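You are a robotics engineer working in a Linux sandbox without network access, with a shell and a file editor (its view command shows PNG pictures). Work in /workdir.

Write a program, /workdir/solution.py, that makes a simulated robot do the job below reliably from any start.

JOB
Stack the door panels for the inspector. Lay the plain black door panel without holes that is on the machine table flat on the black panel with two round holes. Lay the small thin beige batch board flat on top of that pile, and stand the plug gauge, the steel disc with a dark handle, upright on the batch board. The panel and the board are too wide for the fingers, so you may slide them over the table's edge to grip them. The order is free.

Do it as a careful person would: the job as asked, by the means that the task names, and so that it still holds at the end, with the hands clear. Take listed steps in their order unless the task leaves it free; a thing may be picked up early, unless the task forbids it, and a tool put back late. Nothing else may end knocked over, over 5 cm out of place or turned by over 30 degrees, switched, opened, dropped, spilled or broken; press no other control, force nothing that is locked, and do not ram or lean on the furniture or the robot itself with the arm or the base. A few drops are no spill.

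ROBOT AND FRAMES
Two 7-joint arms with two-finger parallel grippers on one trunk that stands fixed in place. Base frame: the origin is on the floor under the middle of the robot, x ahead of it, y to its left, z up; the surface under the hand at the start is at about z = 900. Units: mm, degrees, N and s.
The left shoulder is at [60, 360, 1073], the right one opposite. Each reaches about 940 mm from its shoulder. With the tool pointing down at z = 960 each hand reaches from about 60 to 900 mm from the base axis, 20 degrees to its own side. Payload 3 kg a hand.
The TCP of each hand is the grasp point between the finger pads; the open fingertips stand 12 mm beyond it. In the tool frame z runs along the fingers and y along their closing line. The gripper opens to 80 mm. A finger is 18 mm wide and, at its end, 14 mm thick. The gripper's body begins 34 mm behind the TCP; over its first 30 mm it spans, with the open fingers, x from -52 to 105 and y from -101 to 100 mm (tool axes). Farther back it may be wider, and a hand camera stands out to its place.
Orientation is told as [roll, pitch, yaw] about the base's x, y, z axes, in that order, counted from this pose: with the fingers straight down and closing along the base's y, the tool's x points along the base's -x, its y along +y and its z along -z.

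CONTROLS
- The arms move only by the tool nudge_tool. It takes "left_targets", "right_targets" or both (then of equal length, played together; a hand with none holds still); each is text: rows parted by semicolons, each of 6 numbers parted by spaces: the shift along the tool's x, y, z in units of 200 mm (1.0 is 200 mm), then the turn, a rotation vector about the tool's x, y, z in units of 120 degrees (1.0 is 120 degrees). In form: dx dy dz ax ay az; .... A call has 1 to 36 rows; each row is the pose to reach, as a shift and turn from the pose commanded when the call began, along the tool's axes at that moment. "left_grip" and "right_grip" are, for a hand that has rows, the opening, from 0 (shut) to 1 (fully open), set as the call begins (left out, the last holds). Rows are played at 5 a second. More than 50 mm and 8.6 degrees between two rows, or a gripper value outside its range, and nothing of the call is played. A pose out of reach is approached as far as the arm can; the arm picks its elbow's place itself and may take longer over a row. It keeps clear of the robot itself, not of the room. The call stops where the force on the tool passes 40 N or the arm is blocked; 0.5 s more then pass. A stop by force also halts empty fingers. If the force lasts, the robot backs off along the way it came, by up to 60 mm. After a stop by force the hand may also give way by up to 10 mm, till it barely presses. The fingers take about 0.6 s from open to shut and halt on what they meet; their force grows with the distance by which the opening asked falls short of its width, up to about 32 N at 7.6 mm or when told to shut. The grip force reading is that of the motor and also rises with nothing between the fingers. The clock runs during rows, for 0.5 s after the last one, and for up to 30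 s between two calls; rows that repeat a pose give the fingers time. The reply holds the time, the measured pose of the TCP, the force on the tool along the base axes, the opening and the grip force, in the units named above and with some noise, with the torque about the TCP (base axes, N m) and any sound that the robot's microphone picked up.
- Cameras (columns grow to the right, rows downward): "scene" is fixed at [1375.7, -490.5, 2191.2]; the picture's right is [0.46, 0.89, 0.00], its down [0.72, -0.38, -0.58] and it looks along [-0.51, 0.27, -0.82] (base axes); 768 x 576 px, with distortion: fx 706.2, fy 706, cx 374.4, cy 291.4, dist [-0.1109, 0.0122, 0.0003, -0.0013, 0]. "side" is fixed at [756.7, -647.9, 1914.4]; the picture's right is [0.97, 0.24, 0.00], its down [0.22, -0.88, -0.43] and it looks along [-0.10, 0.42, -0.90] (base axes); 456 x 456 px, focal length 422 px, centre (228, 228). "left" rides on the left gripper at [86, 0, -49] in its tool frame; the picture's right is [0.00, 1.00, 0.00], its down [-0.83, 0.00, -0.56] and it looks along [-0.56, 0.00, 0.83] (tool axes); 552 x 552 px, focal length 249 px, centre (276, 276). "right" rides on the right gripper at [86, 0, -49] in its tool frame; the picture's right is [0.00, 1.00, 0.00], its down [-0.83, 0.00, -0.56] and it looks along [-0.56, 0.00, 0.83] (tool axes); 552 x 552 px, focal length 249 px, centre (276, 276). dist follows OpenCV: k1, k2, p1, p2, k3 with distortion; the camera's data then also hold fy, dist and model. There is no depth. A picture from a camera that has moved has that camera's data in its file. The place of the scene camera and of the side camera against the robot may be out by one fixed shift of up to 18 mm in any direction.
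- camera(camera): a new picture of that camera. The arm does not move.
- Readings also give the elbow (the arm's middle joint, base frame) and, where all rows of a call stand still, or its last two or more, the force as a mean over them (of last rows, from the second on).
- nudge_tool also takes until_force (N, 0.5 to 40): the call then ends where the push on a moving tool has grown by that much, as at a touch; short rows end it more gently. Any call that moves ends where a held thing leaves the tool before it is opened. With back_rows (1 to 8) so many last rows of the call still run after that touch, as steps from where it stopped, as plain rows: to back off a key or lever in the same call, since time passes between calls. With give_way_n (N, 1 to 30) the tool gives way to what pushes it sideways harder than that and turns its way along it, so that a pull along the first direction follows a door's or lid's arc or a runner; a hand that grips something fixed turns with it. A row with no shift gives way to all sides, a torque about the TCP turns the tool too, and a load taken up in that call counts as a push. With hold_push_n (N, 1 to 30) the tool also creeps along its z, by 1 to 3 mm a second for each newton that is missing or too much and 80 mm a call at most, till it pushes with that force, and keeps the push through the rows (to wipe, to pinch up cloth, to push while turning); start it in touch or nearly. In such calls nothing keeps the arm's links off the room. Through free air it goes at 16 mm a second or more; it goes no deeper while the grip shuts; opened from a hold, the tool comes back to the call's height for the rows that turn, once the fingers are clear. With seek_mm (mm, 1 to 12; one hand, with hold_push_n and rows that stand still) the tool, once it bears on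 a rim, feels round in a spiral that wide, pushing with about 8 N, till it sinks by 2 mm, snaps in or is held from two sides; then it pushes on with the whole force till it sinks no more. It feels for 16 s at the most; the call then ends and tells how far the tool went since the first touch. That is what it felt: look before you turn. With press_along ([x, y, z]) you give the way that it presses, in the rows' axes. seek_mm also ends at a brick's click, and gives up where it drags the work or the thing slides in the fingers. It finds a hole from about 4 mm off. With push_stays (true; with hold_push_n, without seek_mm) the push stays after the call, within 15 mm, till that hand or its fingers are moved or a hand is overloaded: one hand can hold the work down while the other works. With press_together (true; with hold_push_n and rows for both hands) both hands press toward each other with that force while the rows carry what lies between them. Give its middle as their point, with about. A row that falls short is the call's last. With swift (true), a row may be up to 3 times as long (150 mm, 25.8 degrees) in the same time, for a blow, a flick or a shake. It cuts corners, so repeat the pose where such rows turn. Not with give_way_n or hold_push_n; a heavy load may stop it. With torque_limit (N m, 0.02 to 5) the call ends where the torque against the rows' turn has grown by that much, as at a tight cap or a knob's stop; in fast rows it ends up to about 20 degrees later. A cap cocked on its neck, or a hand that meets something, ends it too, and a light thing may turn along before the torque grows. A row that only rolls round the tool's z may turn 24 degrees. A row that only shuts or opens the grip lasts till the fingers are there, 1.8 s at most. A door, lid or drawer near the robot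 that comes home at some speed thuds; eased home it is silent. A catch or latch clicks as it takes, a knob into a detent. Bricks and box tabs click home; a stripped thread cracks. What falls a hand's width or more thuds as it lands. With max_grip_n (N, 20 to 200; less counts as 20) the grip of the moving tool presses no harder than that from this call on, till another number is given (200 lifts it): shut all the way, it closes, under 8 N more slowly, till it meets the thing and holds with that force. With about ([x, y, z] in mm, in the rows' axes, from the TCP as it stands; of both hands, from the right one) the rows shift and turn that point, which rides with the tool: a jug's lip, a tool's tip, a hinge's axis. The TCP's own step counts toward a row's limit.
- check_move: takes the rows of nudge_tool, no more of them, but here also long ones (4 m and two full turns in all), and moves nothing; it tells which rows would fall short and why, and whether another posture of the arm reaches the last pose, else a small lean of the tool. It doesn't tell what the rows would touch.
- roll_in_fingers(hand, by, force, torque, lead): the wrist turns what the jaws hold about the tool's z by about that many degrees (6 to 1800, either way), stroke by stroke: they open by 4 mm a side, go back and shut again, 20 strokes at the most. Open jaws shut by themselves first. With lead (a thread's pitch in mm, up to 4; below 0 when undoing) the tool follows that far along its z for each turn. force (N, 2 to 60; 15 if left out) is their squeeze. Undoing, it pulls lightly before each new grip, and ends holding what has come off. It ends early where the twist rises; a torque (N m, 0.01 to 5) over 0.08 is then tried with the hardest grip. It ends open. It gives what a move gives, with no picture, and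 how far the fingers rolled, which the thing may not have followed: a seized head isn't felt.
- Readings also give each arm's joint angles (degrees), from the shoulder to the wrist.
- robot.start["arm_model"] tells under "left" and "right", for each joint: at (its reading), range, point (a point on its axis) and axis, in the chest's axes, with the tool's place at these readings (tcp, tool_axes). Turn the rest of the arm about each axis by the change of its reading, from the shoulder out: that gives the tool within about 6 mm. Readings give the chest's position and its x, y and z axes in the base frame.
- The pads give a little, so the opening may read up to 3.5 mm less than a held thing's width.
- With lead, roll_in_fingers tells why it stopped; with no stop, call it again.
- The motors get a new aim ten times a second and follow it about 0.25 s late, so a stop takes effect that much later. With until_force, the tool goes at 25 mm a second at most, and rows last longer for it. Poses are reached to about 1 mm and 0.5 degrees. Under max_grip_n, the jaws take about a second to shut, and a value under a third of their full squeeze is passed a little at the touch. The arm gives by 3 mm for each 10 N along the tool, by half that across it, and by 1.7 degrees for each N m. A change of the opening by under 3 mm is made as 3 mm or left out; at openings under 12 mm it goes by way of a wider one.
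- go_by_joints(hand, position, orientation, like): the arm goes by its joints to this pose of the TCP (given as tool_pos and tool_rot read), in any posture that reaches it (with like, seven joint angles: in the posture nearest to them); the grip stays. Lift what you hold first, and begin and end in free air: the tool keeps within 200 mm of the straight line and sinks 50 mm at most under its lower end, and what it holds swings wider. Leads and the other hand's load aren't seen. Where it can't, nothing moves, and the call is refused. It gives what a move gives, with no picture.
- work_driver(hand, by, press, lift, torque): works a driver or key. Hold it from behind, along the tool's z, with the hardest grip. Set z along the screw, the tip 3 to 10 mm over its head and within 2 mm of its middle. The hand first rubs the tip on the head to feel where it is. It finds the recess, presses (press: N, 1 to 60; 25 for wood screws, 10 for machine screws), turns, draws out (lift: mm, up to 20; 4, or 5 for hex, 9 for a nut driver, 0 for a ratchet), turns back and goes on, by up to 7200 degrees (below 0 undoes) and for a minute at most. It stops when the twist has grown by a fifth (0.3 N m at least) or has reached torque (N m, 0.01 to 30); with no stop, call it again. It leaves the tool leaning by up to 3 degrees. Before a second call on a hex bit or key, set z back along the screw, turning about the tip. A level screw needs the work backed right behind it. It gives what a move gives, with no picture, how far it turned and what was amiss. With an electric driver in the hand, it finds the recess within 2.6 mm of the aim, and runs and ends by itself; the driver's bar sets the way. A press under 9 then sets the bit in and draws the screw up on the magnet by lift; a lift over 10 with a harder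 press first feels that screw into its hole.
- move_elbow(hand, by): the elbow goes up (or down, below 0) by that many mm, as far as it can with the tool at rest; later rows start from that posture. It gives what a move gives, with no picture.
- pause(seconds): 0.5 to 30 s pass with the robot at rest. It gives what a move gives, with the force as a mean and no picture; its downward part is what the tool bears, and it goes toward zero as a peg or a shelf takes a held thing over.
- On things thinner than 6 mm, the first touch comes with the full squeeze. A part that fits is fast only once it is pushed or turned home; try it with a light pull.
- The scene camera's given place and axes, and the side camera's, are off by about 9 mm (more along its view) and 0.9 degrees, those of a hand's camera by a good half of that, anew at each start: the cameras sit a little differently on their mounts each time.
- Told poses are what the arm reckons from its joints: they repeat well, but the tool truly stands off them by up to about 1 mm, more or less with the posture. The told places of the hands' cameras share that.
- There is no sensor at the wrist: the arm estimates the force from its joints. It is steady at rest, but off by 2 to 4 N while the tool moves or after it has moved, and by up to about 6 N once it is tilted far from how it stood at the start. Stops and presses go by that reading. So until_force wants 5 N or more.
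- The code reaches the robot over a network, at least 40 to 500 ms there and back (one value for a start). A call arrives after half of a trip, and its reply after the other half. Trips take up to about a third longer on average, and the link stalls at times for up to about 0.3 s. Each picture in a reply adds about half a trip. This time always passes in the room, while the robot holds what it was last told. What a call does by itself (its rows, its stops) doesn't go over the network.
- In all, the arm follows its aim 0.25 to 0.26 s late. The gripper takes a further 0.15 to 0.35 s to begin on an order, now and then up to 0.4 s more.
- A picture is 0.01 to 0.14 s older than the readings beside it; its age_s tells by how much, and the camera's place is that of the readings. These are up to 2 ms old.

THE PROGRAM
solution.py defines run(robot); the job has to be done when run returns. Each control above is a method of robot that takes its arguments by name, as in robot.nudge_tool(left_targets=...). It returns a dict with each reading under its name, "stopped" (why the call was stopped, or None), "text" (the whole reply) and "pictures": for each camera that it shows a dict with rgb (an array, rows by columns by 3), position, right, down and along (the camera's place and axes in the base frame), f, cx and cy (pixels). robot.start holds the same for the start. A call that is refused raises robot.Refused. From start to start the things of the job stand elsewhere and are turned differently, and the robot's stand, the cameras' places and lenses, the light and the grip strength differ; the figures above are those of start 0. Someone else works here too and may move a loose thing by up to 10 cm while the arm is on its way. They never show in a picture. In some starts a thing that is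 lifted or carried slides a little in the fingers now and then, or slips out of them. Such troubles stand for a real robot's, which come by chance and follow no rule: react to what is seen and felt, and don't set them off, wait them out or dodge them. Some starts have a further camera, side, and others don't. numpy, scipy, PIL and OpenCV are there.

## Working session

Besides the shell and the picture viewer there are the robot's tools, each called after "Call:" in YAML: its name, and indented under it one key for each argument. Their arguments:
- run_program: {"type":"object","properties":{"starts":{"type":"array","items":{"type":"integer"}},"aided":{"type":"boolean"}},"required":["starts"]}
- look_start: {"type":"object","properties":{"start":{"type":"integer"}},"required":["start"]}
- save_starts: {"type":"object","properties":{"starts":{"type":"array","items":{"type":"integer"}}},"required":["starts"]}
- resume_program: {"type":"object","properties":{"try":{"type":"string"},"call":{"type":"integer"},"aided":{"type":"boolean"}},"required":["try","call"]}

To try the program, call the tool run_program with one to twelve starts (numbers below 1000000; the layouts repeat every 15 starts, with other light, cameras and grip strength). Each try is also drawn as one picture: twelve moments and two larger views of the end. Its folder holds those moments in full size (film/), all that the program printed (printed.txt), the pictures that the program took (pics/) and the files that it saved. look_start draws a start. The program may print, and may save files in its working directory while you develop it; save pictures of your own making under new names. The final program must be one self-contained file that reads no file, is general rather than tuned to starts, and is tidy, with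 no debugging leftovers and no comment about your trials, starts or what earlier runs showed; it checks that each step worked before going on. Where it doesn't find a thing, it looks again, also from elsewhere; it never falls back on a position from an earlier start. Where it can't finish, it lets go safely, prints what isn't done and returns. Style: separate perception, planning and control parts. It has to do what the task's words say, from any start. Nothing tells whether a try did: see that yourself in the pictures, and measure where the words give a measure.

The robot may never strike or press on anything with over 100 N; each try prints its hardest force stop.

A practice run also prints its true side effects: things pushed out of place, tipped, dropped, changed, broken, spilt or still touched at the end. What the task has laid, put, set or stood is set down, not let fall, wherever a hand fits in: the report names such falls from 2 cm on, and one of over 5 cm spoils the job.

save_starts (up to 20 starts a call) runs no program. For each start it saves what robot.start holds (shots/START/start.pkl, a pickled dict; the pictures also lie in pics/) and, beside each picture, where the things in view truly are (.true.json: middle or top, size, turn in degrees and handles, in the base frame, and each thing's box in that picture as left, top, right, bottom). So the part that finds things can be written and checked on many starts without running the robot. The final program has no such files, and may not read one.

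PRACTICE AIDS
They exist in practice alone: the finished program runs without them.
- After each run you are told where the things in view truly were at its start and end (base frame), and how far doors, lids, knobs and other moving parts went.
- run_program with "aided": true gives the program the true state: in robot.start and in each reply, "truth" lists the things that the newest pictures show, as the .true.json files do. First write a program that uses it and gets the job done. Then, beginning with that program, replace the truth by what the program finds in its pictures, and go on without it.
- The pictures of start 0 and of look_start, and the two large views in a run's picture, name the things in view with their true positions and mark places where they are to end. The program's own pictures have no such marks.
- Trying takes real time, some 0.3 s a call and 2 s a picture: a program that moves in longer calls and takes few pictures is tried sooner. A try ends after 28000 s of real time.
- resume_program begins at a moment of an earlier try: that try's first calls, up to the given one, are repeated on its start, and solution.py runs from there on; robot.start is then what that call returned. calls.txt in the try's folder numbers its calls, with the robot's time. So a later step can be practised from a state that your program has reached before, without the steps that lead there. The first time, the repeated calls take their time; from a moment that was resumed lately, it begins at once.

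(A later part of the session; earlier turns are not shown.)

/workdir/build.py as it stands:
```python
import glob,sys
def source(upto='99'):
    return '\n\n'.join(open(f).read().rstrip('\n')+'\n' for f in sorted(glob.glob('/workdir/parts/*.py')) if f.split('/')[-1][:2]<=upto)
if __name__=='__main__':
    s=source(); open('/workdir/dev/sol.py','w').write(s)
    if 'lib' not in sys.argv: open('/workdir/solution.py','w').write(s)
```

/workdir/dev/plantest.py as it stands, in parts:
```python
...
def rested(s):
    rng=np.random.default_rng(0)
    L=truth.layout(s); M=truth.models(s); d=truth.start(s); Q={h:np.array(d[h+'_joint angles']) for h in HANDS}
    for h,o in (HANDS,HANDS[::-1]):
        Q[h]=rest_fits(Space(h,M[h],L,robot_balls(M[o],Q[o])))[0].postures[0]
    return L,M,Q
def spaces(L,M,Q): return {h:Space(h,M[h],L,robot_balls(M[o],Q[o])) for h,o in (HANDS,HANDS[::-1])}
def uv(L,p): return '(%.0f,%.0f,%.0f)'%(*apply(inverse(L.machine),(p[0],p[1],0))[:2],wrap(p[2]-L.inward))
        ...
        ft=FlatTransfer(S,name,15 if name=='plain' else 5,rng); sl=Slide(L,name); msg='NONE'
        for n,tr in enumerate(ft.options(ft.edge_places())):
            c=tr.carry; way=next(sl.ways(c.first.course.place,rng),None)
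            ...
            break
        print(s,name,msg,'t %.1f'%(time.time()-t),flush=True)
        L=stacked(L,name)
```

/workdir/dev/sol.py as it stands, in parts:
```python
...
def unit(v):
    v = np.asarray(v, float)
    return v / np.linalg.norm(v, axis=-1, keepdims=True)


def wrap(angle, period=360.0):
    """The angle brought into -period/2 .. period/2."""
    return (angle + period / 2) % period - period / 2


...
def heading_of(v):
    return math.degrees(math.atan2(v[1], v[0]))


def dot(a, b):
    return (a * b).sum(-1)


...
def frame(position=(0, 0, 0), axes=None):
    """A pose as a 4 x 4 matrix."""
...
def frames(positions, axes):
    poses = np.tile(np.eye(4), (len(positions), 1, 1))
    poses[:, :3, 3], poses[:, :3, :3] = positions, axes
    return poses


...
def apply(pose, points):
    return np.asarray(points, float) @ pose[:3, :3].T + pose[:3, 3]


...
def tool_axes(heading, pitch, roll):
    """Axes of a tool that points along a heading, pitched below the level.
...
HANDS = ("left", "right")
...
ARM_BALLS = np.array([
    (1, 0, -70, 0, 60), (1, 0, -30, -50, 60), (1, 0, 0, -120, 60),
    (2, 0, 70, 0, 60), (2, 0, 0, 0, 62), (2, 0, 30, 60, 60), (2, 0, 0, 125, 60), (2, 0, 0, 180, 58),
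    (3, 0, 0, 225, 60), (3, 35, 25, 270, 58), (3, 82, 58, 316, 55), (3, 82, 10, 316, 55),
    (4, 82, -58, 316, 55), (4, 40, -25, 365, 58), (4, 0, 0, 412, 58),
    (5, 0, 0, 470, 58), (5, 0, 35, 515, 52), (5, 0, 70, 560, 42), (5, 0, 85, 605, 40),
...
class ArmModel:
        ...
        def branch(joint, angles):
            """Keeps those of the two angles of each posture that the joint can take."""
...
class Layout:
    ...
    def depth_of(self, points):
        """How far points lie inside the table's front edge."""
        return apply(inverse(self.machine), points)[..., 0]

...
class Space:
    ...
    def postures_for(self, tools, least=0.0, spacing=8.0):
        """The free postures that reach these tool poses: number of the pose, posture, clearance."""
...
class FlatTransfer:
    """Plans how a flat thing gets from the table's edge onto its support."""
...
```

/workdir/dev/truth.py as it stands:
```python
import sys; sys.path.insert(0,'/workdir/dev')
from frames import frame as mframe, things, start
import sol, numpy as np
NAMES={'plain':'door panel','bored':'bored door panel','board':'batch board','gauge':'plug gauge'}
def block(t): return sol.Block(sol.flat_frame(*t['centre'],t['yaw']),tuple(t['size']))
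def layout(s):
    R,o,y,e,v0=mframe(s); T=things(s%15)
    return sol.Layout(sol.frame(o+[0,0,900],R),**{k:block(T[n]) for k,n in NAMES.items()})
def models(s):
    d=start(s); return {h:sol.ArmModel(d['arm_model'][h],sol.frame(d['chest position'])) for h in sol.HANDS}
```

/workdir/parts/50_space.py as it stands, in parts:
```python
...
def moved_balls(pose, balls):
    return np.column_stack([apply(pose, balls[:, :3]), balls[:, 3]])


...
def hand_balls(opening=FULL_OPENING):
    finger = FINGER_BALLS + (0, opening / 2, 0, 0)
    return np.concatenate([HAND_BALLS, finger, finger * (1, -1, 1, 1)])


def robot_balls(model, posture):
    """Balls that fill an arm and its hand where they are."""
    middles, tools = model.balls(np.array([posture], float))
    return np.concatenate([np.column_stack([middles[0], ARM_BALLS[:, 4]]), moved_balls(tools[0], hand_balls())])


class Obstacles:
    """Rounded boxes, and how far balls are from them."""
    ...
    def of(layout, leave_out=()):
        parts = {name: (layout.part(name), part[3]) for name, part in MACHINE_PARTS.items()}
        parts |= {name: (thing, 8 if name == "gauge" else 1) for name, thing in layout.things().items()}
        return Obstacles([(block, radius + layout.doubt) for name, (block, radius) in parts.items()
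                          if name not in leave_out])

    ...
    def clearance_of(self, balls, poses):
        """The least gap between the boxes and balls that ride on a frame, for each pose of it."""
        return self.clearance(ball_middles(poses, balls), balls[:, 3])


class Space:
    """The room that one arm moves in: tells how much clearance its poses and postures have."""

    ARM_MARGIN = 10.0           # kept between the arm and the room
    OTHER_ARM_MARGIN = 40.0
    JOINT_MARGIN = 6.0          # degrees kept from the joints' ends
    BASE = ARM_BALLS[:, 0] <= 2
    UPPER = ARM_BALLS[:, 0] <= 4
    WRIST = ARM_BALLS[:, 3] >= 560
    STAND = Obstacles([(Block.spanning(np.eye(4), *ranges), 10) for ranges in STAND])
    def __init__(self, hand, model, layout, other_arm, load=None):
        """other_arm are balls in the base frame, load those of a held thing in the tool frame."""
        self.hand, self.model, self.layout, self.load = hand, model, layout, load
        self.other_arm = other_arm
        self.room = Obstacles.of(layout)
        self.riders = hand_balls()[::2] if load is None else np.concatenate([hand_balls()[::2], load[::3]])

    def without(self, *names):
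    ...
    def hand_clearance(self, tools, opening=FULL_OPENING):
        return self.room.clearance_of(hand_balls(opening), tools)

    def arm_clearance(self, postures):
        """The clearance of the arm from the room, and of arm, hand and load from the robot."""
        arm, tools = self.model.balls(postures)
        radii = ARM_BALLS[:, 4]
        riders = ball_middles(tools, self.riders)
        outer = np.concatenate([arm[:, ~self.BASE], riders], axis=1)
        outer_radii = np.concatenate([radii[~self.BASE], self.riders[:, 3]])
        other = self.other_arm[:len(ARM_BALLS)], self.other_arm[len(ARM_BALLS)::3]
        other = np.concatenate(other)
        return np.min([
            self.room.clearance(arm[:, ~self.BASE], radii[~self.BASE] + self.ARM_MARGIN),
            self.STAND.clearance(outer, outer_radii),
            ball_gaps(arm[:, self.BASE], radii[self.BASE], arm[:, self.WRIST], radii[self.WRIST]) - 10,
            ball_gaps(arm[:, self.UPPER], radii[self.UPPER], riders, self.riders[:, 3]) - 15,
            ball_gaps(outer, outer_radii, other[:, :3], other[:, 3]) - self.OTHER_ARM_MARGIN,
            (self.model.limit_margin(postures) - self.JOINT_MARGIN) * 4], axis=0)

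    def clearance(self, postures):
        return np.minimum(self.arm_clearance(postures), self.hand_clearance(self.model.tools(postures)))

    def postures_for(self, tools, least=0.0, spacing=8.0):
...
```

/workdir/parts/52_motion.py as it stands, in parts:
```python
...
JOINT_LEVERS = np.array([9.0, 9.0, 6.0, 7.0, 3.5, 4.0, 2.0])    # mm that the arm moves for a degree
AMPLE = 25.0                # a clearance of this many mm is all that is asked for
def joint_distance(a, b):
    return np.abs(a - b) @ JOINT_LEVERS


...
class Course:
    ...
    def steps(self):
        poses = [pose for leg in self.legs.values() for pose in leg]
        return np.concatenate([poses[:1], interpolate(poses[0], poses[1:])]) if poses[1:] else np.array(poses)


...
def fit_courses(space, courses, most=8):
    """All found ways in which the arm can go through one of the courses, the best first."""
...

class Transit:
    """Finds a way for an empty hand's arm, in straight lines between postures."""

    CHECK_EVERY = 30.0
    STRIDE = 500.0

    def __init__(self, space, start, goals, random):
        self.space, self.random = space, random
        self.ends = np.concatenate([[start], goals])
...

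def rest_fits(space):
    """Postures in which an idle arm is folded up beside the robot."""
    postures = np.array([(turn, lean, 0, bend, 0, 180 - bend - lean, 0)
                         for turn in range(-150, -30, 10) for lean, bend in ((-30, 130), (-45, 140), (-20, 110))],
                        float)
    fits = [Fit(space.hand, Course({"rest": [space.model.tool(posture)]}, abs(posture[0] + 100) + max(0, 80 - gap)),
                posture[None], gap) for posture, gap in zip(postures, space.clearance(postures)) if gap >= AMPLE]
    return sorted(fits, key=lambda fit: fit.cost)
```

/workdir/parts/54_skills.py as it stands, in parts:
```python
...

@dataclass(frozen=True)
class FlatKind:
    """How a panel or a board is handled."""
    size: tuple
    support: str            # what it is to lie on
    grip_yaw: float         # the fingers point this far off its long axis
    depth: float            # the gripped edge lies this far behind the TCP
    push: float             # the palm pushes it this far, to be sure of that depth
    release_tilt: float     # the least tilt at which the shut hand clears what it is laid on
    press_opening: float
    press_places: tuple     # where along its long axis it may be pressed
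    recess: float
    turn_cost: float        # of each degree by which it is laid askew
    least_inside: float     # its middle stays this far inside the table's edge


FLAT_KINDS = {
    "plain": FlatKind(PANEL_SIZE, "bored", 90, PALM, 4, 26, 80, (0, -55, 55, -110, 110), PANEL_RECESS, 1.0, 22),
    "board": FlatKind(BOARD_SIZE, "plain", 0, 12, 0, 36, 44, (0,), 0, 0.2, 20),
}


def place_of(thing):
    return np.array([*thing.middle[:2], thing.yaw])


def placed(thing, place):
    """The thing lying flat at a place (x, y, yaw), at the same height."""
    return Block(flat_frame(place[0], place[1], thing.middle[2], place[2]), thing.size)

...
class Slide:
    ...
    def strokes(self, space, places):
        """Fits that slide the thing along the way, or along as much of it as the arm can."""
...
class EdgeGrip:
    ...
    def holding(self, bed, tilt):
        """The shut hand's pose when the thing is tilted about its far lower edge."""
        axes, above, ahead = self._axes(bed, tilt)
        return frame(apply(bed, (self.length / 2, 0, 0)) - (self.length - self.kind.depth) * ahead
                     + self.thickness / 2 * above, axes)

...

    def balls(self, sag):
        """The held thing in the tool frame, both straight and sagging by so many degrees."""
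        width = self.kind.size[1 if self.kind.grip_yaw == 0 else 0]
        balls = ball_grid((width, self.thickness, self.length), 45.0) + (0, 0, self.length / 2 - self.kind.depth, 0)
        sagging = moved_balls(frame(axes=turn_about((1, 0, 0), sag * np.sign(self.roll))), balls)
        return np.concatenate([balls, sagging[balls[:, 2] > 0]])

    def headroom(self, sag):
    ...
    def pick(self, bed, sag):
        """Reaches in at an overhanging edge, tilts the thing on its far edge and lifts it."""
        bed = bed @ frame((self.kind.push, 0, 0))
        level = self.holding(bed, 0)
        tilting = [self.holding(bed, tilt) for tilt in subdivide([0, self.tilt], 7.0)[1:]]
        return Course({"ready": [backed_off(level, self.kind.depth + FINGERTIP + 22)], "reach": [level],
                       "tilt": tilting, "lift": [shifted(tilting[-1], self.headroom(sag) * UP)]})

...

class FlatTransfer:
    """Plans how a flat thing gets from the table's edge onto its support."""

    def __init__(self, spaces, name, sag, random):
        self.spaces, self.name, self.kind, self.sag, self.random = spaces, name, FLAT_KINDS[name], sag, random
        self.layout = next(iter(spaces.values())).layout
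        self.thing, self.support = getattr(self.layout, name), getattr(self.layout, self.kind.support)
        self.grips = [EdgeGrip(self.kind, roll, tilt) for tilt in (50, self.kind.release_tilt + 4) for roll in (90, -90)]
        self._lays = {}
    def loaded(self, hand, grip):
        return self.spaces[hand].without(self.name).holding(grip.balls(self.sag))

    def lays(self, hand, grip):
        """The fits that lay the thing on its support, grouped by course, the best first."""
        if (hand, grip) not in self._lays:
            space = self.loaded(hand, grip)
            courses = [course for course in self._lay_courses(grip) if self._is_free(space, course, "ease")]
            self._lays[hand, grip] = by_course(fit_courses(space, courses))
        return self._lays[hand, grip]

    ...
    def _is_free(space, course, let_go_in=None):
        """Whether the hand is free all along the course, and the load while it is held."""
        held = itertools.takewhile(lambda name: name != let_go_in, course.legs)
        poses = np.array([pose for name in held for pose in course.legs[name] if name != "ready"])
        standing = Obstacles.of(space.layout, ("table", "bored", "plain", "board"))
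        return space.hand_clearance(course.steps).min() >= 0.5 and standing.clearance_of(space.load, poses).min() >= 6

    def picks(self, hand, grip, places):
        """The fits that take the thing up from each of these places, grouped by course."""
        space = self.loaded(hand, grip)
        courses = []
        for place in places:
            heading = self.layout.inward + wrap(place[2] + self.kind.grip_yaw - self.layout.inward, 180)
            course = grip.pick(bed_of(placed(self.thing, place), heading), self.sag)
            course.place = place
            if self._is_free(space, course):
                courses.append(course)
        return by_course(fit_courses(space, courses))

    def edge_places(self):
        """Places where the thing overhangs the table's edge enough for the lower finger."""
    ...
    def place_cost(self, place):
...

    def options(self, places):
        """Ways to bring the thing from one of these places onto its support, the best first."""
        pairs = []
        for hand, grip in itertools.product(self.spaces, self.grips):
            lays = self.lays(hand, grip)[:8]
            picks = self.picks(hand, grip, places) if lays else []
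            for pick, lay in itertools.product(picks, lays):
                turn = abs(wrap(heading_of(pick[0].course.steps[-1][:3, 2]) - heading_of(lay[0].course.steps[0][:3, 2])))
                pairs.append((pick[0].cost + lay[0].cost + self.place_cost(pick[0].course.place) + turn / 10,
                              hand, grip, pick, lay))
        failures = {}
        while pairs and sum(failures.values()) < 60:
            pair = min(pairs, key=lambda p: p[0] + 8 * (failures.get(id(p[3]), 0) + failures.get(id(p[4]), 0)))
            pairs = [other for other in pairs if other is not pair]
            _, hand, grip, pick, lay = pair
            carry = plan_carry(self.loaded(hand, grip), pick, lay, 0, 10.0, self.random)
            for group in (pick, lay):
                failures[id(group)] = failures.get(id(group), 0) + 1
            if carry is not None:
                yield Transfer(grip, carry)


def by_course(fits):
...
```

```bash
cd /workdir; python3 - <<'E'
s=open('parts/52_motion.py').read()
a=s.index('class Transit:'); b=s.index('def rest_fits')
s=s[:a]+'''class Router:
    """Finds a way from one of the starts to one of the goals by growing a tree from either side.

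    Its lines are straight between postures, bent only to keep a load level.
    """

    CHECK_EVERY = 35.0
    STRIDE = 450.0

    def __init__(self, space, starts, goals, wanted, random):
        self.space, self.wanted, self.random = space, wanted, random
        self.starts, self.goals = np.array(starts), np.array(goals)
        self.ends = np.concatenate([self.starts, self.goals])
        self.at_ends = space.clearance(self.ends)

    def find(self, rounds):
        """The postures of a way in short steps and the numbers of its start and goal, or None."""
        trees = [[[start] for start in self.starts], [[goal] for goal in self.goals]]
        side, grown = 0, trees[0]
        for round_ in range(2 * rounds):
            ways = self._join(grown, trees[1 - side])
            if ways:
                way = min(ways, key=lambda w: joint_distance(w[:-1], w[1:]).sum())
                way = self._shorten(way if side == 0 else way[::-1])
                return (way, int(joint_distance(self.starts, way[0]).argmin()),
                        int(joint_distance(self.goals, way[-1]).argmin()))
            side = round_ % 2
            grown = self._grow(trees[side], spread=min(80.0, 15.0 + 3 * round_))
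        return None

    def _lines(self, starts, ends):
        """The free beginning of each line, as postures, and whether that is all of it."""
        counts = np.ceil(joint_distance(starts, ends) / self.CHECK_EVERY).astype(int) + 1
        postures = self.space.levelled(np.concatenate(
            [np.linspace(start, end, count + 1) for start, end, count in zip(starts, ends, counts)]))
        needed = (self.at_ends - 2 + 0.03 * joint_distance(postures[:, None], self.ends)).min(1)
        free = self.space.clearance(postures) >= np.minimum(needed, self.wanted)
        free[1:] &= joint_distance(postures[1:], postures[:-1]) < 2.5 * self.CHECK_EVERY
        firsts = np.cumsum(counts + 1)[:-1]
        return [(line[1:], True) if ok[1:].all() else (line[1:1 + np.argmin(ok[1:])], False)
                for line, ok in zip(np.split(postures, firsts), np.split(free, firsts))]

    @staticmethod
    def _nearest(tree, postures):
        distances = joint_distance(postures[:, None], np.array([branch[-1] for branch in tree]))
        return [tree[number] for number in distances.argmin(1)], distances.min(1)

    def _join(self, branches, other_tree):
        """Reaches from the other tree toward the branches; gives the ways that this completes."""
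        if not branches:
            return []
        tips = np.array([branch[-1] for branch in branches])
        facing, distances = self._nearest(other_tree, tips)
        tried = np.argsort(distances)[:5]
        lines = self._lines(np.array([facing[number][-1] for number in tried]), tips[tried])
        other_tree += [facing[number] + list(line) for number, (line, _) in zip(tried, lines) if len(line) > 2]
        return [np.array(branches[number][:-1] + (facing[number] + list(line))[::-1])
                for number, (line, whole) in zip(tried, lines) if whole]

    def _grow(self, tree, spread, count=16):
        """Adds branches toward free postures around the tree and the lines between the ends."""
        model, random = self.space.model, self.random
        tips = np.array([branch[-1] for branch in tree])
        near, far = random.choice(tips, 12 * count), random.choice(self.ends, 12 * count)
        aims = near + random.random((len(near), 1)) * (far - near)
        aims += random.normal(0, spread, aims.shape) * random.random((len(near), 1))
        aims = self.space.levelled(np.clip(aims, model.low + 14, model.high - 14))
        aims = aims[np.argsort(self.space.clearance(aims) < self.wanted, kind="stable")[:count]]
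        stems, distances = self._nearest(tree, aims)
        tips = np.array([stem[-1] for stem in stems])
        lines = self._lines(tips, tips + (aims - tips) * np.minimum(1, self.STRIDE / (distances + 1))[:, None])
        grown = [stem + list(line) for stem, (line, _) in zip(stems, lines) if len(line)]
        tree += grown
        return grown

    def _shorten(self, way):
        for _ in range(8):
            pairs = np.sort(self.random.integers(0, len(way), (6, 2)), axis=1)
            pairs[0, 0], pairs[1, 1] = 0, len(way) - 1
            cuts = [np.concatenate([way[:first + 1], line, way[last + 1:]])
                    for (first, last), (line, whole) in zip(pairs, self._lines(*way[pairs.T])) if whole]
            way = min([way] + cuts, key=lambda w: np.linalg.norm(np.diff(w, axis=0) * JOINT_LEVERS, axis=1).sum())
        return way


def plan_approach(space, start, fits, random):
    """A way to the beginning of one of the fits, by their cost and nearness: way and fit, or None."""
    fits = sorted(fits, key=lambda fit: fit.cost + joint_distance(start, fit.postures[0]) / 60)
    for count, wanted, rounds in ((2, AMPLE, 4), (8, AMPLE, 15), (30, AMPLE / 2, 40), (30, 4, 60)):
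        goals = [fit.postures[0] for fit in fits[:count]]
        found = goals and Router(space, [start], goals, wanted, random).find(rounds)
        if found:
            return found[0], fits[found[2]]
    return None


'''+s[b:]
open('parts/52_motion.py','w').write(s)

s=open('parts/50_space.py').read()
s=s.replace('''class Space:
''','''@dataclass(frozen=True)
class Load:
    """A held thing and the rules for carrying it."""
    balls: np.ndarray           # in the tool frame
    level_axis: int             # this axis of the tool stays level
    upward: np.ndarray          # this direction of the tool frame stays near the vertical,
    most_lean: float            # within so many degrees


class Space:
''')
s=s.replace('''        """other_arm are balls in the base frame, load those of a held thing in the tool frame."""
''','''        """other_arm are the balls that fill the other arm."""
''')
s=s.replace('''        self.other_arm = other_arm
        self.room = Obstacles.of(layout)
        self.riders = hand_balls()[::2] if load is None else np.concatenate([hand_balls()[::2], load[::3]])
''','''        self.other_arm = other_arm
        self.room = Obstacles.of(layout)
        self.riders = np.concatenate([hand_balls()[::2]] + ([] if load is None else [load.balls[::2]]))
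''')
s=s.replace('''        other = self.other_arm[:len(ARM_BALLS)], self.other_arm[len(ARM_BALLS)::3]
        other = np.concatenate(other)
''','''        other = self.other_arm
''')
s=s.replace("moved_balls(tools[0], hand_balls())])","moved_balls(tools[0], hand_balls()[::3])])")
s=s.replace('''    def clearance(self, postures):
        return np.minimum(self.arm_clearance(postures), self.hand_clearance(self.model.tools(postures)))
''','''    def load_clearance(self, tools):
        """How well the load keeps off the room, and stays upright and low over the table."""
        middles = tools[:, :3, :3] @ self.load.balls[:, :3].mean(0) + tools[:, :3, 3]
        lean = np.degrees(np.arccos(np.clip(tools[:, 2, :3] @ self.load.upward, -1, 1)))
        return np.min([self.room.clearance_of(self.load.balls, tools), (self.load.most_lean - lean) * 3,
                       self.layout.depth_of(middles) - 30, self.layout.table_height + 280 - middles[:, 2]], axis=0)

    def clearance(self, postures):
        tools = self.model.tools(postures)
        free = np.minimum(self.arm_clearance(postures), self.hand_clearance(tools))
        return free if self.load is None else np.minimum(free, self.load_clearance(tools))

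    def levelled(self, postures):
        """The nearest postures in which the load is level."""
        for _ in range(0 if self.load is None else 3):
            links = self.model.links(postures)
            level = links[:, 6, :3, :3] @ self.model.tool_at_zero[:3, self.load.level_axis]
            axes = np.einsum("njab,jb->nja", links[:, :, :3, :3], self.model.axes)
            slopes = axes[..., 0] * level[:, None, 1] - axes[..., 1] * level[:, None, 0]
            motion = slopes / JOINT_LEVERS
            postures = postures - np.degrees(motion * (level[:, 2] / (dot(motion, slopes) + 1e-4))[:, None])
        return postures
''')
open('parts/50_space.py','w').write(s)

s=open('parts/54_skills.py').read()
s=s.replace('''    def balls(self, sag):
        """The held thing in the tool frame, both straight and sagging by so many degrees."""
''','''    def load(self, sag):
        """The held thing, both straight and sagging by so many degrees."""
''').replace('''        return np.concatenate([balls, sagging[balls[:, 2] > 0]])
''','''        upward = tool_axes(0, self.tilt + 10, self.roll)[2]
        return Load(np.concatenate([balls, sagging[balls[:, 2] > 0]]), 0, upward, 28.0)
''').replace("holding(grip.balls(self.sag))","holding(grip.load(self.sag))").replace("standing.clearance_of(space.load, poses)","standing.clearance_of(space.load.balls, poses)")
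a=s.index('@dataclass\nclass Transfer')
b=s.index('class FlatTransfer')
s=s[:a]+'''@dataclass
class Transfer:
    """How one hand takes a thing up and puts it down; a way to carry it between the two is known."""
    grip: object
    pick: Fit
    way: np.ndarray
    put: Fit


def plan_transfer(choices, random):
    """The best transfer that has a way to carry the thing, or None.

    Each choice is a grip, the space of an arm that holds the thing so, and the fits that pick it
    and put it down.
    """
    trials = []
    for grip, space, picks, puts in choices:
        for penalty, count, wanted, rounds in ((0, 4, 20, 5), (25, 12, 14, 15), (70, 40, 5, 50)) if picks and puts else ():
            some = [[fit for fit in fits if fit.cost <= fits[0].cost + 6 + penalty][:count] for fits in (picks, puts)]
            trials.append((picks[0].cost + puts[0].cost + penalty, grip, space, *some, wanted, rounds))
    for _, grip, space, picks, puts, wanted, rounds in sorted(trials, key=lambda trial: trial[0]):
        found = Router(space, [fit.postures[-1] for fit in picks], [fit.postures[0] for fit in puts],
                       wanted, random).find(rounds)
        if found:
            return Transfer(grip, picks[found[1]], found[0], puts[found[2]])
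    return None


'''+s[b:]
a=s.index('    def options(self, places):')
s=s[:a]+'''    def plan(self, places):
        """The best transfer from one of these places, or None."""
        choices = []
        for hand, grip in itertools.product(self.spaces, self.grips):
            lays = self.lays(hand, grip)
            choices.append((grip, self.loaded(hand, grip), self.picks(hand, grip, places) if lays else [], lays))
        return plan_transfer(choices, self.random)
'''
s=s.replace("by_course(fit_courses(space, courses))","fit_courses(space, courses)").replace(", grouped by course","")
s=s.replace("            course.place = place\n","            course.place, course.cost = place, self.place_cost(place)\n")
open('parts/54_skills.py','w').write(s)
s=open('dev/plantest.py').read()
a=s.index("        for n,tr in enumerate"); b=s.index("        print(s,name,msg")
s=s[:a]+'''        tr=ft.plan(ft.edge_places()); t1=time.time()-t
        if tr:
            way=next(sl.ways(tr.pick.course.place,rng),None)
            st=way is not None and sorted([f for h in HANDS for f in sl.strokes(S[h],way)],key=lambda f:f.cost)
            hd=heading_of(tr.put.course.steps[0][:3,2]); sp=ft.loaded(tr.pick.hand,tr.grip)
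            msg='%s roll %d tilt %d spot %s cl %.0f | lay head %.0f cost %.0f cl %.0f | carry %d cl %.0f z %.0f | way %s stroke %s t1 %.1f'%(tr.pick.hand,tr.grip.roll,tr.grip.tilt,uv(L,tr.pick.course.place),tr.pick.clearance,wrap(hd-L.inward),tr.put.course.cost,tr.put.clearance,len(tr.way),sp.clearance(tr.way).min(),sp.model.tools(tr.way)[:,2,3].max(),way is not None and len(way),st and '%s %d cost %.0f cl %.0f'%(st[0].hand,len(st[0].postures)-1,st[0].course.cost,st[0].clearance),t1)
'''+s[b:]
open('dev/plantest.py','w').write(s)
E
python3 build.py lib; cd dev; export OMP_NUM_THREADS=1 OPENBLAS_NUM_THREADS=1; (python3 plantest.py 0 1 2 3 4 5 6 > /tmp/a.txt 2>&1 &) ; python3 plantest.py 7 8 9 10 11 12 13 14 >/tmp/b.txt 2>&1; sleep 15; cat /tmp/a.txt /tmp/b.txt | grep -v board; cat /tmp/a.txt /tmp/b.txt | grep board | cut -c1-110
```

```text
0 plain right roll 90 tilt 30 spot (43,7,105) cl 28 | lay head 12 cost 10 cl 35 | carry 54 cl 21 z 1142 | way 8 stroke left 8 cost 6 cl 22 t1 2.5 t 2.6
1 plain right roll -90 tilt 50 spot (35,-19,120) cl 52 | lay head -66 cost 47 cl 43 | carry 61 cl 1 z 1185 | way 9 stroke left 9 cost 11 cl 32 t1 9.7 t 10.0
2 plain NONE t 10.0
3 plain right roll 90 tilt 50 spot (43,-63,105) cl 63 | lay head -164 cost 34 cl 27 | carry 58 cl 7 z 1137 | way 8 stroke left 8 cost 30 cl 42 t1 7.4 t 7.6
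4 plain right roll 90 tilt 30 spot (43,-12,105) cl 81 | lay head 165 cost 10 cl 56 | carry 102 cl 15 z 1171 | way 10 stroke left 10 cost 30 cl 58 t1 5.6 t 5.8
5 plain right roll -90 tilt 50 spot (43,-130,105) cl 58 | lay head 18 cost 0 cl 33 | carry 51 cl 21 z 1137 | way 6 stroke left 6 cost 11 cl 35 t1 3.8 t 4.0
6 plain right roll 90 tilt 50 spot (48,-305,90) cl 43 | lay head 90 cost 0 cl 86 | carry 79 cl 21 z 1142 | way 18 stroke left 18 cost 30 cl 34 t1 4.4 t 4.6
7 plain right roll 90 tilt 50 spot (43,-86,75) cl 72 | lay head -41 cost 47 cl 63 | carry 39 cl 5 z 1180 | way 10 stroke left 10 cost 30 cl 67 t1 7.0 t 7.2
8 plain right roll 90 tilt 50 spot (43,-62,105) cl 66 | lay head -156 cost 34 cl 84 | carry 61 cl 8 z 1186 | way 9 stroke right 9 cost 24 cl 28 t1 6.9 t 7.1
9 plain right roll -90 tilt 50 spot (43,-73,105) cl 68 | lay head -6 cost 0 cl 36 | carry 40 cl 14 z 1150 | way 9 stroke left 9 cost 11 cl 32 t1 3.3 t 3.6
10 plain left roll -90 tilt 30 spot (43,-5,75) cl 57 | lay head -140 cost 10 cl 86 | carry 83 cl 15 z 1141 | way 7 stroke left 7 cost 43 cl 28 t1 6.3 t 6.5
11 plain right roll -90 tilt 50 spot (43,-243,105) cl 39 | lay head 11 cost 0 cl 46 | carry 70 cl 41 z 1212 | way 16 stroke left 16 cost 48 cl 26 t1 3.9 t 4.0
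12 plain NONE t 17.4
13 plain right roll -90 tilt 50 spot (43,-63,105) cl 33 | lay head -7 cost 0 cl 56 | carry 45 cl 9 z 1137 | way 6 stroke left 6 cost 30 cl 46 t1 3.2 t 3.3
14 plain right roll -90 tilt 50 spot (43,-125,105) cl 31 | lay head -21 cost 82 cl 82 | carry 55 cl 20 z 1148 | way 11 stroke right 11 cost 30 cl 32 t1 3.1 t 3.3
0 board right roll 90 tilt 50 spot (27,-881,15) cl 52 | lay head 102 cost 0 cl 80 | carry 50 cl 27 z 1080 | wa
1 board right roll 90 tilt 50 spot (27,-857,15) cl 41 | lay head 59 cost 0 cl 26 | carry 51 cl 27 z 1140 | way
2 board left roll 90 tilt 50 spot (31,-903,0) cl 39 | lay head 88 cost 0 cl 56 | carry 35 cl 20 z 1080 | way 9
3 board right roll 90 tilt 50 spot (27,-1017,-15) cl 32 | lay head -96 cost 0 cl 80 | carry 62 cl 21 z 1098 | 
4 board right roll 90 tilt 50 spot (31,-900,0) cl 25 | lay head -105 cost 0 cl 80 | carry 71 cl 20 z 1100 | wa
5 board right roll 90 tilt 50 spot (27,-944,15) cl 43 | lay head 108 cost 0 cl 80 | carry 43 cl 24 z 1084 | wa
6 board right roll 90 tilt 50 spot (27,-1090,15) cl 52 | lay head 0 cost 0 cl 40 | carry 38 cl 27 z 1106 | way
7 board right roll 90 tilt 50 spot (27,-955,15) cl 65 | lay head -96 cost 0 cl 75 | carry 63 cl 20 z 1123 | wa
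8 board right roll 90 tilt 50 spot (27,-901,15) cl 62 | lay head 92 cost 0 cl 63 | carry 23 cl 21 z 1080 | way
9 board right roll 90 tilt 50 spot (27,-908,15) cl 46 | lay head 84 cost 0 cl 80 | carry 21 cl 19 z 1080 | way
10 board left roll 90 tilt 50 spot (27,-864,-15) cl 54 | lay head -50 cost 0 cl 25 | carry 42 cl 22 z 1081 | w
11 board right roll 90 tilt 50 spot (27,-1060,15) cl 51 | lay head 101 cost 0 cl 30 | carry 35 cl 27 z 1109 | 
12 board right roll 90 tilt 50 spot (31,-1174,0) cl 28 | lay head 95 cost 0 cl 80 | carry 36 cl 32 z 1085 | wa
13 board right roll 90 tilt 50 spot (27,-864,15) cl 29 | lay head 83 cost 0 cl 80 | carry 26 cl 20 z 1080 | wa
14 board right roll 90 tilt 50 spot (27,-945,15) cl 40 | lay head 9 cost 4 cl 67 | carry 38 cl 27 z 1160 | way
```

```bash
cd /workdir/dev; export OMP_NUM_THREADS=1 OPENBLAS_NUM_THREADS=1; cat > dbg_carry.py <<'E'
from plantest import *
def mk(lo,hi,depth,top):
    def lc(self,tools):
        middles = tools[:, :3, :3] @ self.load.balls[:, :3].mean(0) + tools[:, :3, 3]
        up=tools[:,2,1]*np.sign(self.load.upward[1]); pitch=np.degrees(np.arctan2(-tools[:,2,2],up))
        return np.min([self.room.clearance_of(self.load.balls, tools),(pitch-lo)*3,(hi-pitch)*3,self.layout.depth_of(middles)-depth,900+top-middles[:,2]],axis=0)
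    Space.load_clearance=lc
s=int(sys.argv[1])
L,M,Q=rested(s); rng=np.random.default_rng(0); S=spaces(L,M,Q)
ft=FlatTransfer(S,'plain',15,rng); P=ft.edge_places(); g=ft.grips[3]; h='left'
la=ft.lays(h,g); pi=ft.picks(h,g,P); space=ft.loaded(h,g); print(len(la),len(pi))
for rules in ((12,68,30,280),(12,100,30,280),(0,68,-10,280),(12,100,-10,280),(0,100,-100,400)):
  mk(*rules)
  for n in (12,400):
    t=time.time(); ll=la[:12] if n==12 else la[::max(1,len(la)//60)]
    r=Router(space,[f.postures[-1] for f in pi[:30]],[f.postures[0] for f in ll],6,rng).find(80)
    msg=''
    if r:
        T=space.model.tools(r[0]); mid=T[:,:3,:3]@space.load.balls[:,:3].mean(0)+T[:,:3,3]
        msg='len %d laycost %.0f maxpitch %.0f minpitch %.0f mindepth %.0f top %.0f'%(len(r[0]),ll[r[2]].cost,np.degrees(np.arcsin(-T[:,2,2].min())),np.degrees(np.arcsin(-T[:,2,2].max())),L.depth_of(mid).min(),mid[:,2].max()-900)
    print(s,rules,n,msg,'%.1f'%(time.time()-t),flush=True)
E
python3 dbg_carry.py 2 > /tmp/a.txt & python3 dbg_carry.py 12; wait; cat /tmp/a.txt
```

```text
402 47
12 (12, 68, 30, 280) 12  3.9
12 (12, 68, 30, 280) 400 len 54 laycost 137 maxpitch 32 minpitch 21 mindepth 54 top 168 3.1
12 (12, 100, 30, 280) 12  3.8
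12 (12, 100, 30, 280) 400 len 94 laycost 67 maxpitch 42 minpitch 15 mindepth 56 top 205 3.7
12 (0, 68, -10, 280) 12 len 141 laycost 10 maxpitch 63 minpitch 11 mindepth 27 top 266 1.7
12 (0, 68, -10, 280) 400  3.7
12 (12, 100, -10, 280) 12  3.5
12 (12, 100, -10, 280) 400  3.6
12 (0, 100, -100, 400) 12  3.5
12 (0, 100, -100, 400) 400 len 132 laycost 96 maxpitch 90 minpitch 15 mindepth 15 top 224 2.5
375 21
2 (12, 68, 30, 280) 12  4.0
2 (12, 68, 30, 280) 400  3.9
2 (12, 100, 30, 280) 12  4.1
2 (12, 100, 30, 280) 400  3.9
2 (0, 68, -10, 280) 12  4.0
2 (0, 68, -10, 280) 400  3.9
2 (12, 100, -10, 280) 12  3.8
2 (12, 100, -10, 280) 400  3.8
2 (0, 100, -100, 400) 12  3.7
2 (0, 100, -100, 400) 400  3.8
```

```bash
cd /workdir/dev; export OMP_NUM_THREADS=1 OPENBLAS_NUM_THREADS=1; cat > dbg_grid.py <<'E'
from plantest import *
s=int(sys.argv[1])
L,M,Q=rested(s); rng=np.random.default_rng(0); S=spaces(L,M,Q)
ft=FlatTransfer(S,'plain',15,rng); g=ft.grips[3]; h='left'; space=ft.loaded(h,g)
U=np.arange(-120,301,30);V=np.arange(-400,121,40);Z=np.arange(990,1331,30)
best={}
for hd in range(-120,121,15):
  for p in range(10,91,10):
    R=tool_axes(L.inward+hd,p,-90)
    G=np.array(list(itertools.product(U,V,Z)),float); T=frames(apply(L.machine,G-[0,0,900]),R)
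    c=np.minimum(space.hand_clearance(T),space.room.clearance_of(space.load.balls,T)); k=c>5
    mid=L.depth_of(T[:,:3,:3]@space.load.balls[:,:3].mean(0)+T[:,:3,3]); k&=mid>-30
    if not k.any(): continue
    i,q,cl=space.postures_for(T[k],5,14)
    for j in np.unique(i):
        cc=min(c[k][j],cl[i==j].max()); u,v,z=G[k][j]
        key=(v,hd)
        if cc>best.get(key,(0,))[0]: best[key]=(cc,u,z,p,mid[k][j])
print('rows v, cols heading: clearance/u/z/pitch')
for v in V[::-1]: print('%4d'%v,' '.join('%2d/%3d/%3d/%d'%(min(99,best[v,hd][0]),best[v,hd][1],best[v,hd][2]-900,best[v,hd][3]) if (v,hd) in best else '      -      ' for hd in range(-120,121,30)))
E
python3 dbg_grid.py 2 > /tmp/a.txt & python3 dbg_grid.py 12; wait; cat /tmp/a.txt
```

```text
rows v, cols heading: clearance/u/z/pitch
 120       -       35/  0/150/10 48/-60/150/10 55/-90/150/10 66/-60/270/60 32/-30/180/30 26/ 60/120/10 20/ 30/150/10 25/210/150/10
  80       -       26/  0/180/30 43/-60/180/20 42/-60/240/50 66/-60/270/60 43/-30/240/70 26/ 60/120/10 30/300/150/10 21/300/150/10
  40       -       26/ 30/120/10 48/-30/240/70 50/-60/270/50 60/-60/300/60 40/-30/240/70 26/300/150/10 17/300/150/10 38/-30/240/90
   0 23/-30/240/90 26/ 30/120/10 36/-30/150/10 43/-30/240/70 60/-60/330/60 35/-30/240/70 34/300/150/10 21/300/150/10 30/270/150/10
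 -40 39/-30/240/90 26/ 30/120/10 30/  0/120/10 44/-30/240/80 57/-60/360/60 33/-30/270/70 48/-30/240/80 29/ 30/150/20 35/240/150/10
 -80 43/-30/240/90 26/  0/120/10 16/ 30/120/10 46/-30/240/80 57/-60/360/60 41/-30/240/80 50/-30/270/70 35/ 30/150/20 37/240/150/10
-120 48/-30/240/90 42/  0/270/90 22/ 90/150/10 28/-30/240/80 67/-30/330/70 54/-30/420/60 61/-30/330/60 45/ 30/240/70 45/240/150/10
-160 59/-30/390/90 48/ 30/240/90 35/ 90/240/90 25/-30/240/80 92/-30/330/80 63/-30/420/80 64/ 60/240/50 64/ 30/240/50 51/210/150/10
-200 77/  0/390/90 69/ 30/420/90 63/ 90/270/90 41/180/180/20 88/-30/330/80 78/ 30/300/90 86/ 60/300/60 84/ 60/270/60 66/ 90/270/70
-240 93/ 30/390/90 95/ 60/330/90 92/ 60/300/80 66/180/210/20 88/-30/330/80 96/ 30/360/70 99/ 60/330/60 99/ 30/420/90 92/ 30/300/90
-280 99/ 30/420/90 99/ 60/420/90 99/-30/330/80 91/-30/330/80 80/  0/420/90 99/ 60/330/70 99/ 90/420/60 99/ 30/420/90 99/-30/330/90
-320 99/ 60/360/90 99/  0/420/70 99/-30/360/80 99/  0/330/90 99/240/240/20 99/ 30/330/60 99/120/360/60 99/ 30/420/90 99/-30/360/90
-360 99/120/390/90 99/ 60/390/80 99/ 30/390/90 99/300/330/80 99/210/270/20 99/ 30/330/50 99/150/360/60 99/ 30/420/90 99/-30/390/90
-400 99/120/390/90 99/ 30/420/80 99/ 90/420/70 99/300/360/90 99/210/300/20 99/  0/360/40 99/120/390/60 99/ 30/420/90 99/ 60/420/90
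rows v, cols heading: clearance/u/z/pitch
 120       -       38/-30/240/60 27/ 60/150/10 42/-60/210/40 60/-60/300/60 28/-30/240/80 11/ 30/150/30 38/-30/240/90 25/210/150/10
  80       -       24/-30/210/60 37/ 60/150/10 32/-30/210/50 60/-60/330/60 37/-30/240/80  7/300/150/10 33/270/150/10 21/300/150/10
  40       -        5/  0/180/40 35/ 30/150/20 28/-30/300/60 60/-60/330/60 35/-30/240/80 26/300/150/10 17/300/150/10 28/300/150/10
   0 23/-30/240/90       -       26/ 60/120/10 25/-30/330/60 50/-60/360/60 28/-30/240/80 36/300/150/10 21/300/150/10 30/270/150/10
 -40 39/-30/240/90       -       20/ 60/150/10 23/-30/330/70 48/-60/390/60 28/-30/360/60 42/-30/270/80 27/300/150/10 35/240/150/10
 -80 39/-30/270/90       -        6/ 90/120/10 21/  0/240/80 47/-60/420/60 35/-30/420/60 36/-30/330/80 34/210/150/10 37/240/150/10
-120 36/-30/390/90 26/-30/390/20 14/ 90/210/90 24/-30/270/80 58/-30/420/80 51/-30/420/70 37/  0/300/50 40/120/150/10 45/240/150/10
-160 45/-30/420/90 38/-30/360/10 36/ 90/240/90 21/-30/270/80 64/  0/330/90 66/  0/420/70 52/120/240/50 52/120/240/50 51/210/150/10
-200 53/ 30/420/90 49/ 90/420/90 63/ 90/270/90 33/-30/270/80 65/300/210/30 69/-60/390/40 66/120/270/60 68/150/270/50 76/ 90/270/80
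-240 70/ 60/420/90 67/120/270/90 95/ 90/300/90 59/150/270/80 68/  0/390/80 74/ 90/300/70 84/180/270/60 86/150/300/50 92/ 30/300/90
-280 90/120/300/90 91/120/300/90 99/ 30/330/90 87/-30/360/80 77/270/240/30 87/150/420/90 99/180/300/60 99/210/300/50 99/ 90/330/70
-320 99/180/330/90 99/ 90/420/80 99/-30/390/80 90/120/300/70 98/ 60/420/90 96/120/300/60 99/180/330/60 99/210/330/50 99/-30/360/90
-360 99/210/420/80 99/ 30/420/70 99/210/390/90 99/300/330/80 99/270/300/50 99/120/330/60 99/180/360/60 99/180/420/70 99/-30/420/90
-400 99/180/390/90 99/ 60/420/80 99/210/420/90 99/300/360/90 99/210/390/90 99/ 90/330/40 99/ 90/420/90 99/  0/390/90 99/  0/420/90
```

```bash
cd /workdir; python3 - <<'E'
s=open('parts/52_motion.py').read()
a=s.index('class Router:'); b=s.index('def plan_approach')
s=s[:a]+'''class Router:
    """Finds a way from one of the starts to one of the goals by growing a tree from either side.

    Its lines are straight between postures, bent only to keep a load level.
    """

    STEP = 40.0

    def __init__(self, space, starts, goals, wanted, random):
        self.space, self.wanted, self.random = space, wanted, random
        self.starts, self.goals = np.array(starts), np.array(goals)
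        self.ends = np.concatenate([self.starts, self.goals])
        self.at_ends = space.clearance(self.ends)

    def find(self, rounds):
        """The postures of a way in short steps and the numbers of its start and goal, or None."""
        trees = [[[start] for start in self.starts], [[goal] for goal in self.goals]]
        side, grown = 0, trees[0]
        for round_ in range(2 * rounds):
            ways = self._join(grown, trees[1 - side])
            if ways:
                way = min(ways, key=self._length)
                way = self._shorten(way if side == 0 else way[::-1])
                return (way, int(joint_distance(self.starts, way[0]).argmin()),
                        int(joint_distance(self.goals, way[-1]).argmin()))
            side = round_ % 2
            grown = self._grow(trees[side], spread=min(70.0, 25.0 + 4 * round_))
        return None

    @staticmethod
    def _length(way):
        return np.linalg.norm(np.diff(way, axis=0) * JOINT_LEVERS, axis=1).sum()

    def _spare(self, postures):
        """The clearance beyond what is needed; near the way's ends less will do."""
        needed = (self.at_ends - 2 + 0.03 * joint_distance(postures[:, None], self.ends)).min(1)
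        return self.space.clearance(postures) - np.minimum(needed, self.wanted)

    def _lines(self, starts, ends):
        """The free beginning of each line, as postures, and whether that is all of it."""
        counts = np.ceil(joint_distance(starts, ends) / self.STEP).astype(int) + 1
        postures = self.space.levelled(np.concatenate(
            [np.linspace(start, end, count + 1) for start, end, count in zip(starts, ends, counts)]))
        free = self._spare(postures) >= 0
        free[1:] &= joint_distance(postures[1:], postures[:-1]) < 2.5 * self.STEP
        firsts = np.cumsum(counts + 1)[:-1]
        return [(line[1:], True) if ok[1:].all() else (line[1:1 + np.argmin(ok[1:])], False)
                for line, ok in zip(np.split(postures, firsts), np.split(free, firsts))]

    def _creep(self, stems, aims, steps=14, tries=8):
        """Lengthens branches toward their aims by small steps that feel round what is in the way."""
        branches, going = [list(stem) for stem in stems], np.arange(len(stems))
        for _ in range(steps):
            tips = np.array([branches[number][-1] for number in going])
            left = (aims[going] - tips) * JOINT_LEVERS
            moves = unit(unit(left + 1e-6)[:, None] + self.random.normal(0, 0.5, (len(going), tries, 7)))
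            trials = self.space.levelled((tips[:, None] + 0.7 * self.STEP * moves / JOINT_LEVERS).reshape(-1, 7))
            spare, trials = self._spare(trials).reshape(-1, tries), trials.reshape(-1, tries, 7)
            gain = (np.linalg.norm(left, axis=1)[:, None]
                    - np.linalg.norm((aims[going, None] - trials) * JOINT_LEVERS, axis=2))
            worth = np.where(spare >= 0, gain + 1.5 * np.minimum(spare, 12), -np.inf)
            for number, trial, value in zip(going, trials, worth):
                if value.max() > 0:
                    branches[number].append(trial[value.argmax()])
            going = going[worth.max(1) > 0]
            if not len(going):
                break
        return branches

    @staticmethod
    def _nearest(tree, postures):
        distances = joint_distance(postures[:, None], np.array([branch[-1] for branch in tree]))
        return [tree[number] for number in distances.argmin(1)], distances.min(1)

    def _join(self, branches, other_tree):
        """Reaches from the other tree toward the branches; gives the ways that this completes."""
        stems, distances = self._nearest(other_tree, np.array([branch[-1] for branch in branches]))
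        branches, stems = zip(*[(branches[number], stems[number]) for number in np.argsort(distances)[:4]])
        aims = np.array([branch[-1] for branch in branches])
        for _ in range(2):
            lines = self._lines(np.array([stem[-1] for stem in stems]), aims)
            stems = [stem + list(line) for stem, (line, _) in zip(stems, lines)]
            ways = [np.array(branch[:-1] + stem[::-1]) for branch, stem, (_, whole) in zip(branches, stems, lines)
                    if whole]
            if ways:
                return ways
            stems = self._creep(stems, aims)
        other_tree += stems
        return []

    def _grow(self, tree, spread, count=8):
        """Adds branches toward free postures around the tree and the way's ends."""
        model, random = self.space.model, self.random
        near = random.choice(np.array([branch[-1] for branch in tree]), 30 * count)
        aims = near + random.random((len(near), 1)) * (random.choice(self.ends, len(near)) - near)
        aims += random.normal(0, spread, aims.shape) * random.random((len(near), 1))
        aims = self.space.levelled(np.clip(aims, model.low + 14, model.high - 14))
        aims = aims[np.argsort(self._spare(aims) < 0, kind="stable")[:count]]
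        grown = self._creep(self._nearest(tree, aims)[0], aims, steps=20)
        tree += grown
        return grown

    def _shorten(self, way):
        for round_ in range(16):
            firsts = self.random.integers(0, len(way), 6)
            pairs = np.column_stack([firsts, np.minimum(firsts + self.random.integers(4, 40, 6), len(way) - 1)])
            if round_ < 3:
                pairs[0, 0], pairs[1, 1] = 0, len(way) - 1
            lines = self._lines(*way[pairs.T])
            free_from, parts = 0, []
            for (first, last), (line, whole) in sorted(zip(pairs, lines), key=lambda cut: tuple(cut[0])):
                if whole and free_from <= first < last:
                    parts += [way[free_from:first + 1], line[:-1]]
                    free_from = last
            way = np.concatenate(parts + [way[free_from:]])
        return way


'''+s[b:]
open('parts/52_motion.py','w').write(s)
E
python3 build.py lib; cd dev; export OMP_NUM_THREADS=1 OPENBLAS_NUM_THREADS=1; sed -i 's/,6,rng).find(80)/,10,rng).find(15)/' dbg_carry.py; python3 dbg_carry.py 2 > /tmp/a.txt & python3 dbg_carry.py 12; wait; cat /tmp/a.txt
```

```text
402 47
12 (12, 68, 30, 280) 12  2.0
12 (12, 68, 30, 280) 400  1.9
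12 (12, 100, 30, 280) 12  2.1
12 (12, 100, 30, 280) 400  1.9
12 (0, 68, -10, 280) 12  2.2
12 (0, 68, -10, 280) 400  2.1
12 (12, 100, -10, 280) 12  2.1
12 (12, 100, -10, 280) 400  1.9
12 (0, 100, -100, 400) 12 len 101 laycost 10 maxpitch 52 minpitch 16 mindepth 43 top 237 1.2
12 (0, 100, -100, 400) 400  2.1
375 21
2 (12, 68, 30, 280) 12  2.0
2 (12, 68, 30, 280) 400  1.9
2 (12, 100, 30, 280) 12  2.1
2 (12, 100, 30, 280) 400  1.9
2 (0, 68, -10, 280) 12  2.2
2 (0, 68, -10, 280) 400  2.0
2 (12, 100, -10, 280) 12  2.1
2 (12, 100, -10, 280) 400  2.0
2 (0, 100, -100, 400) 12  2.3
2 (0, 100, -100, 400) 400  2.1
```

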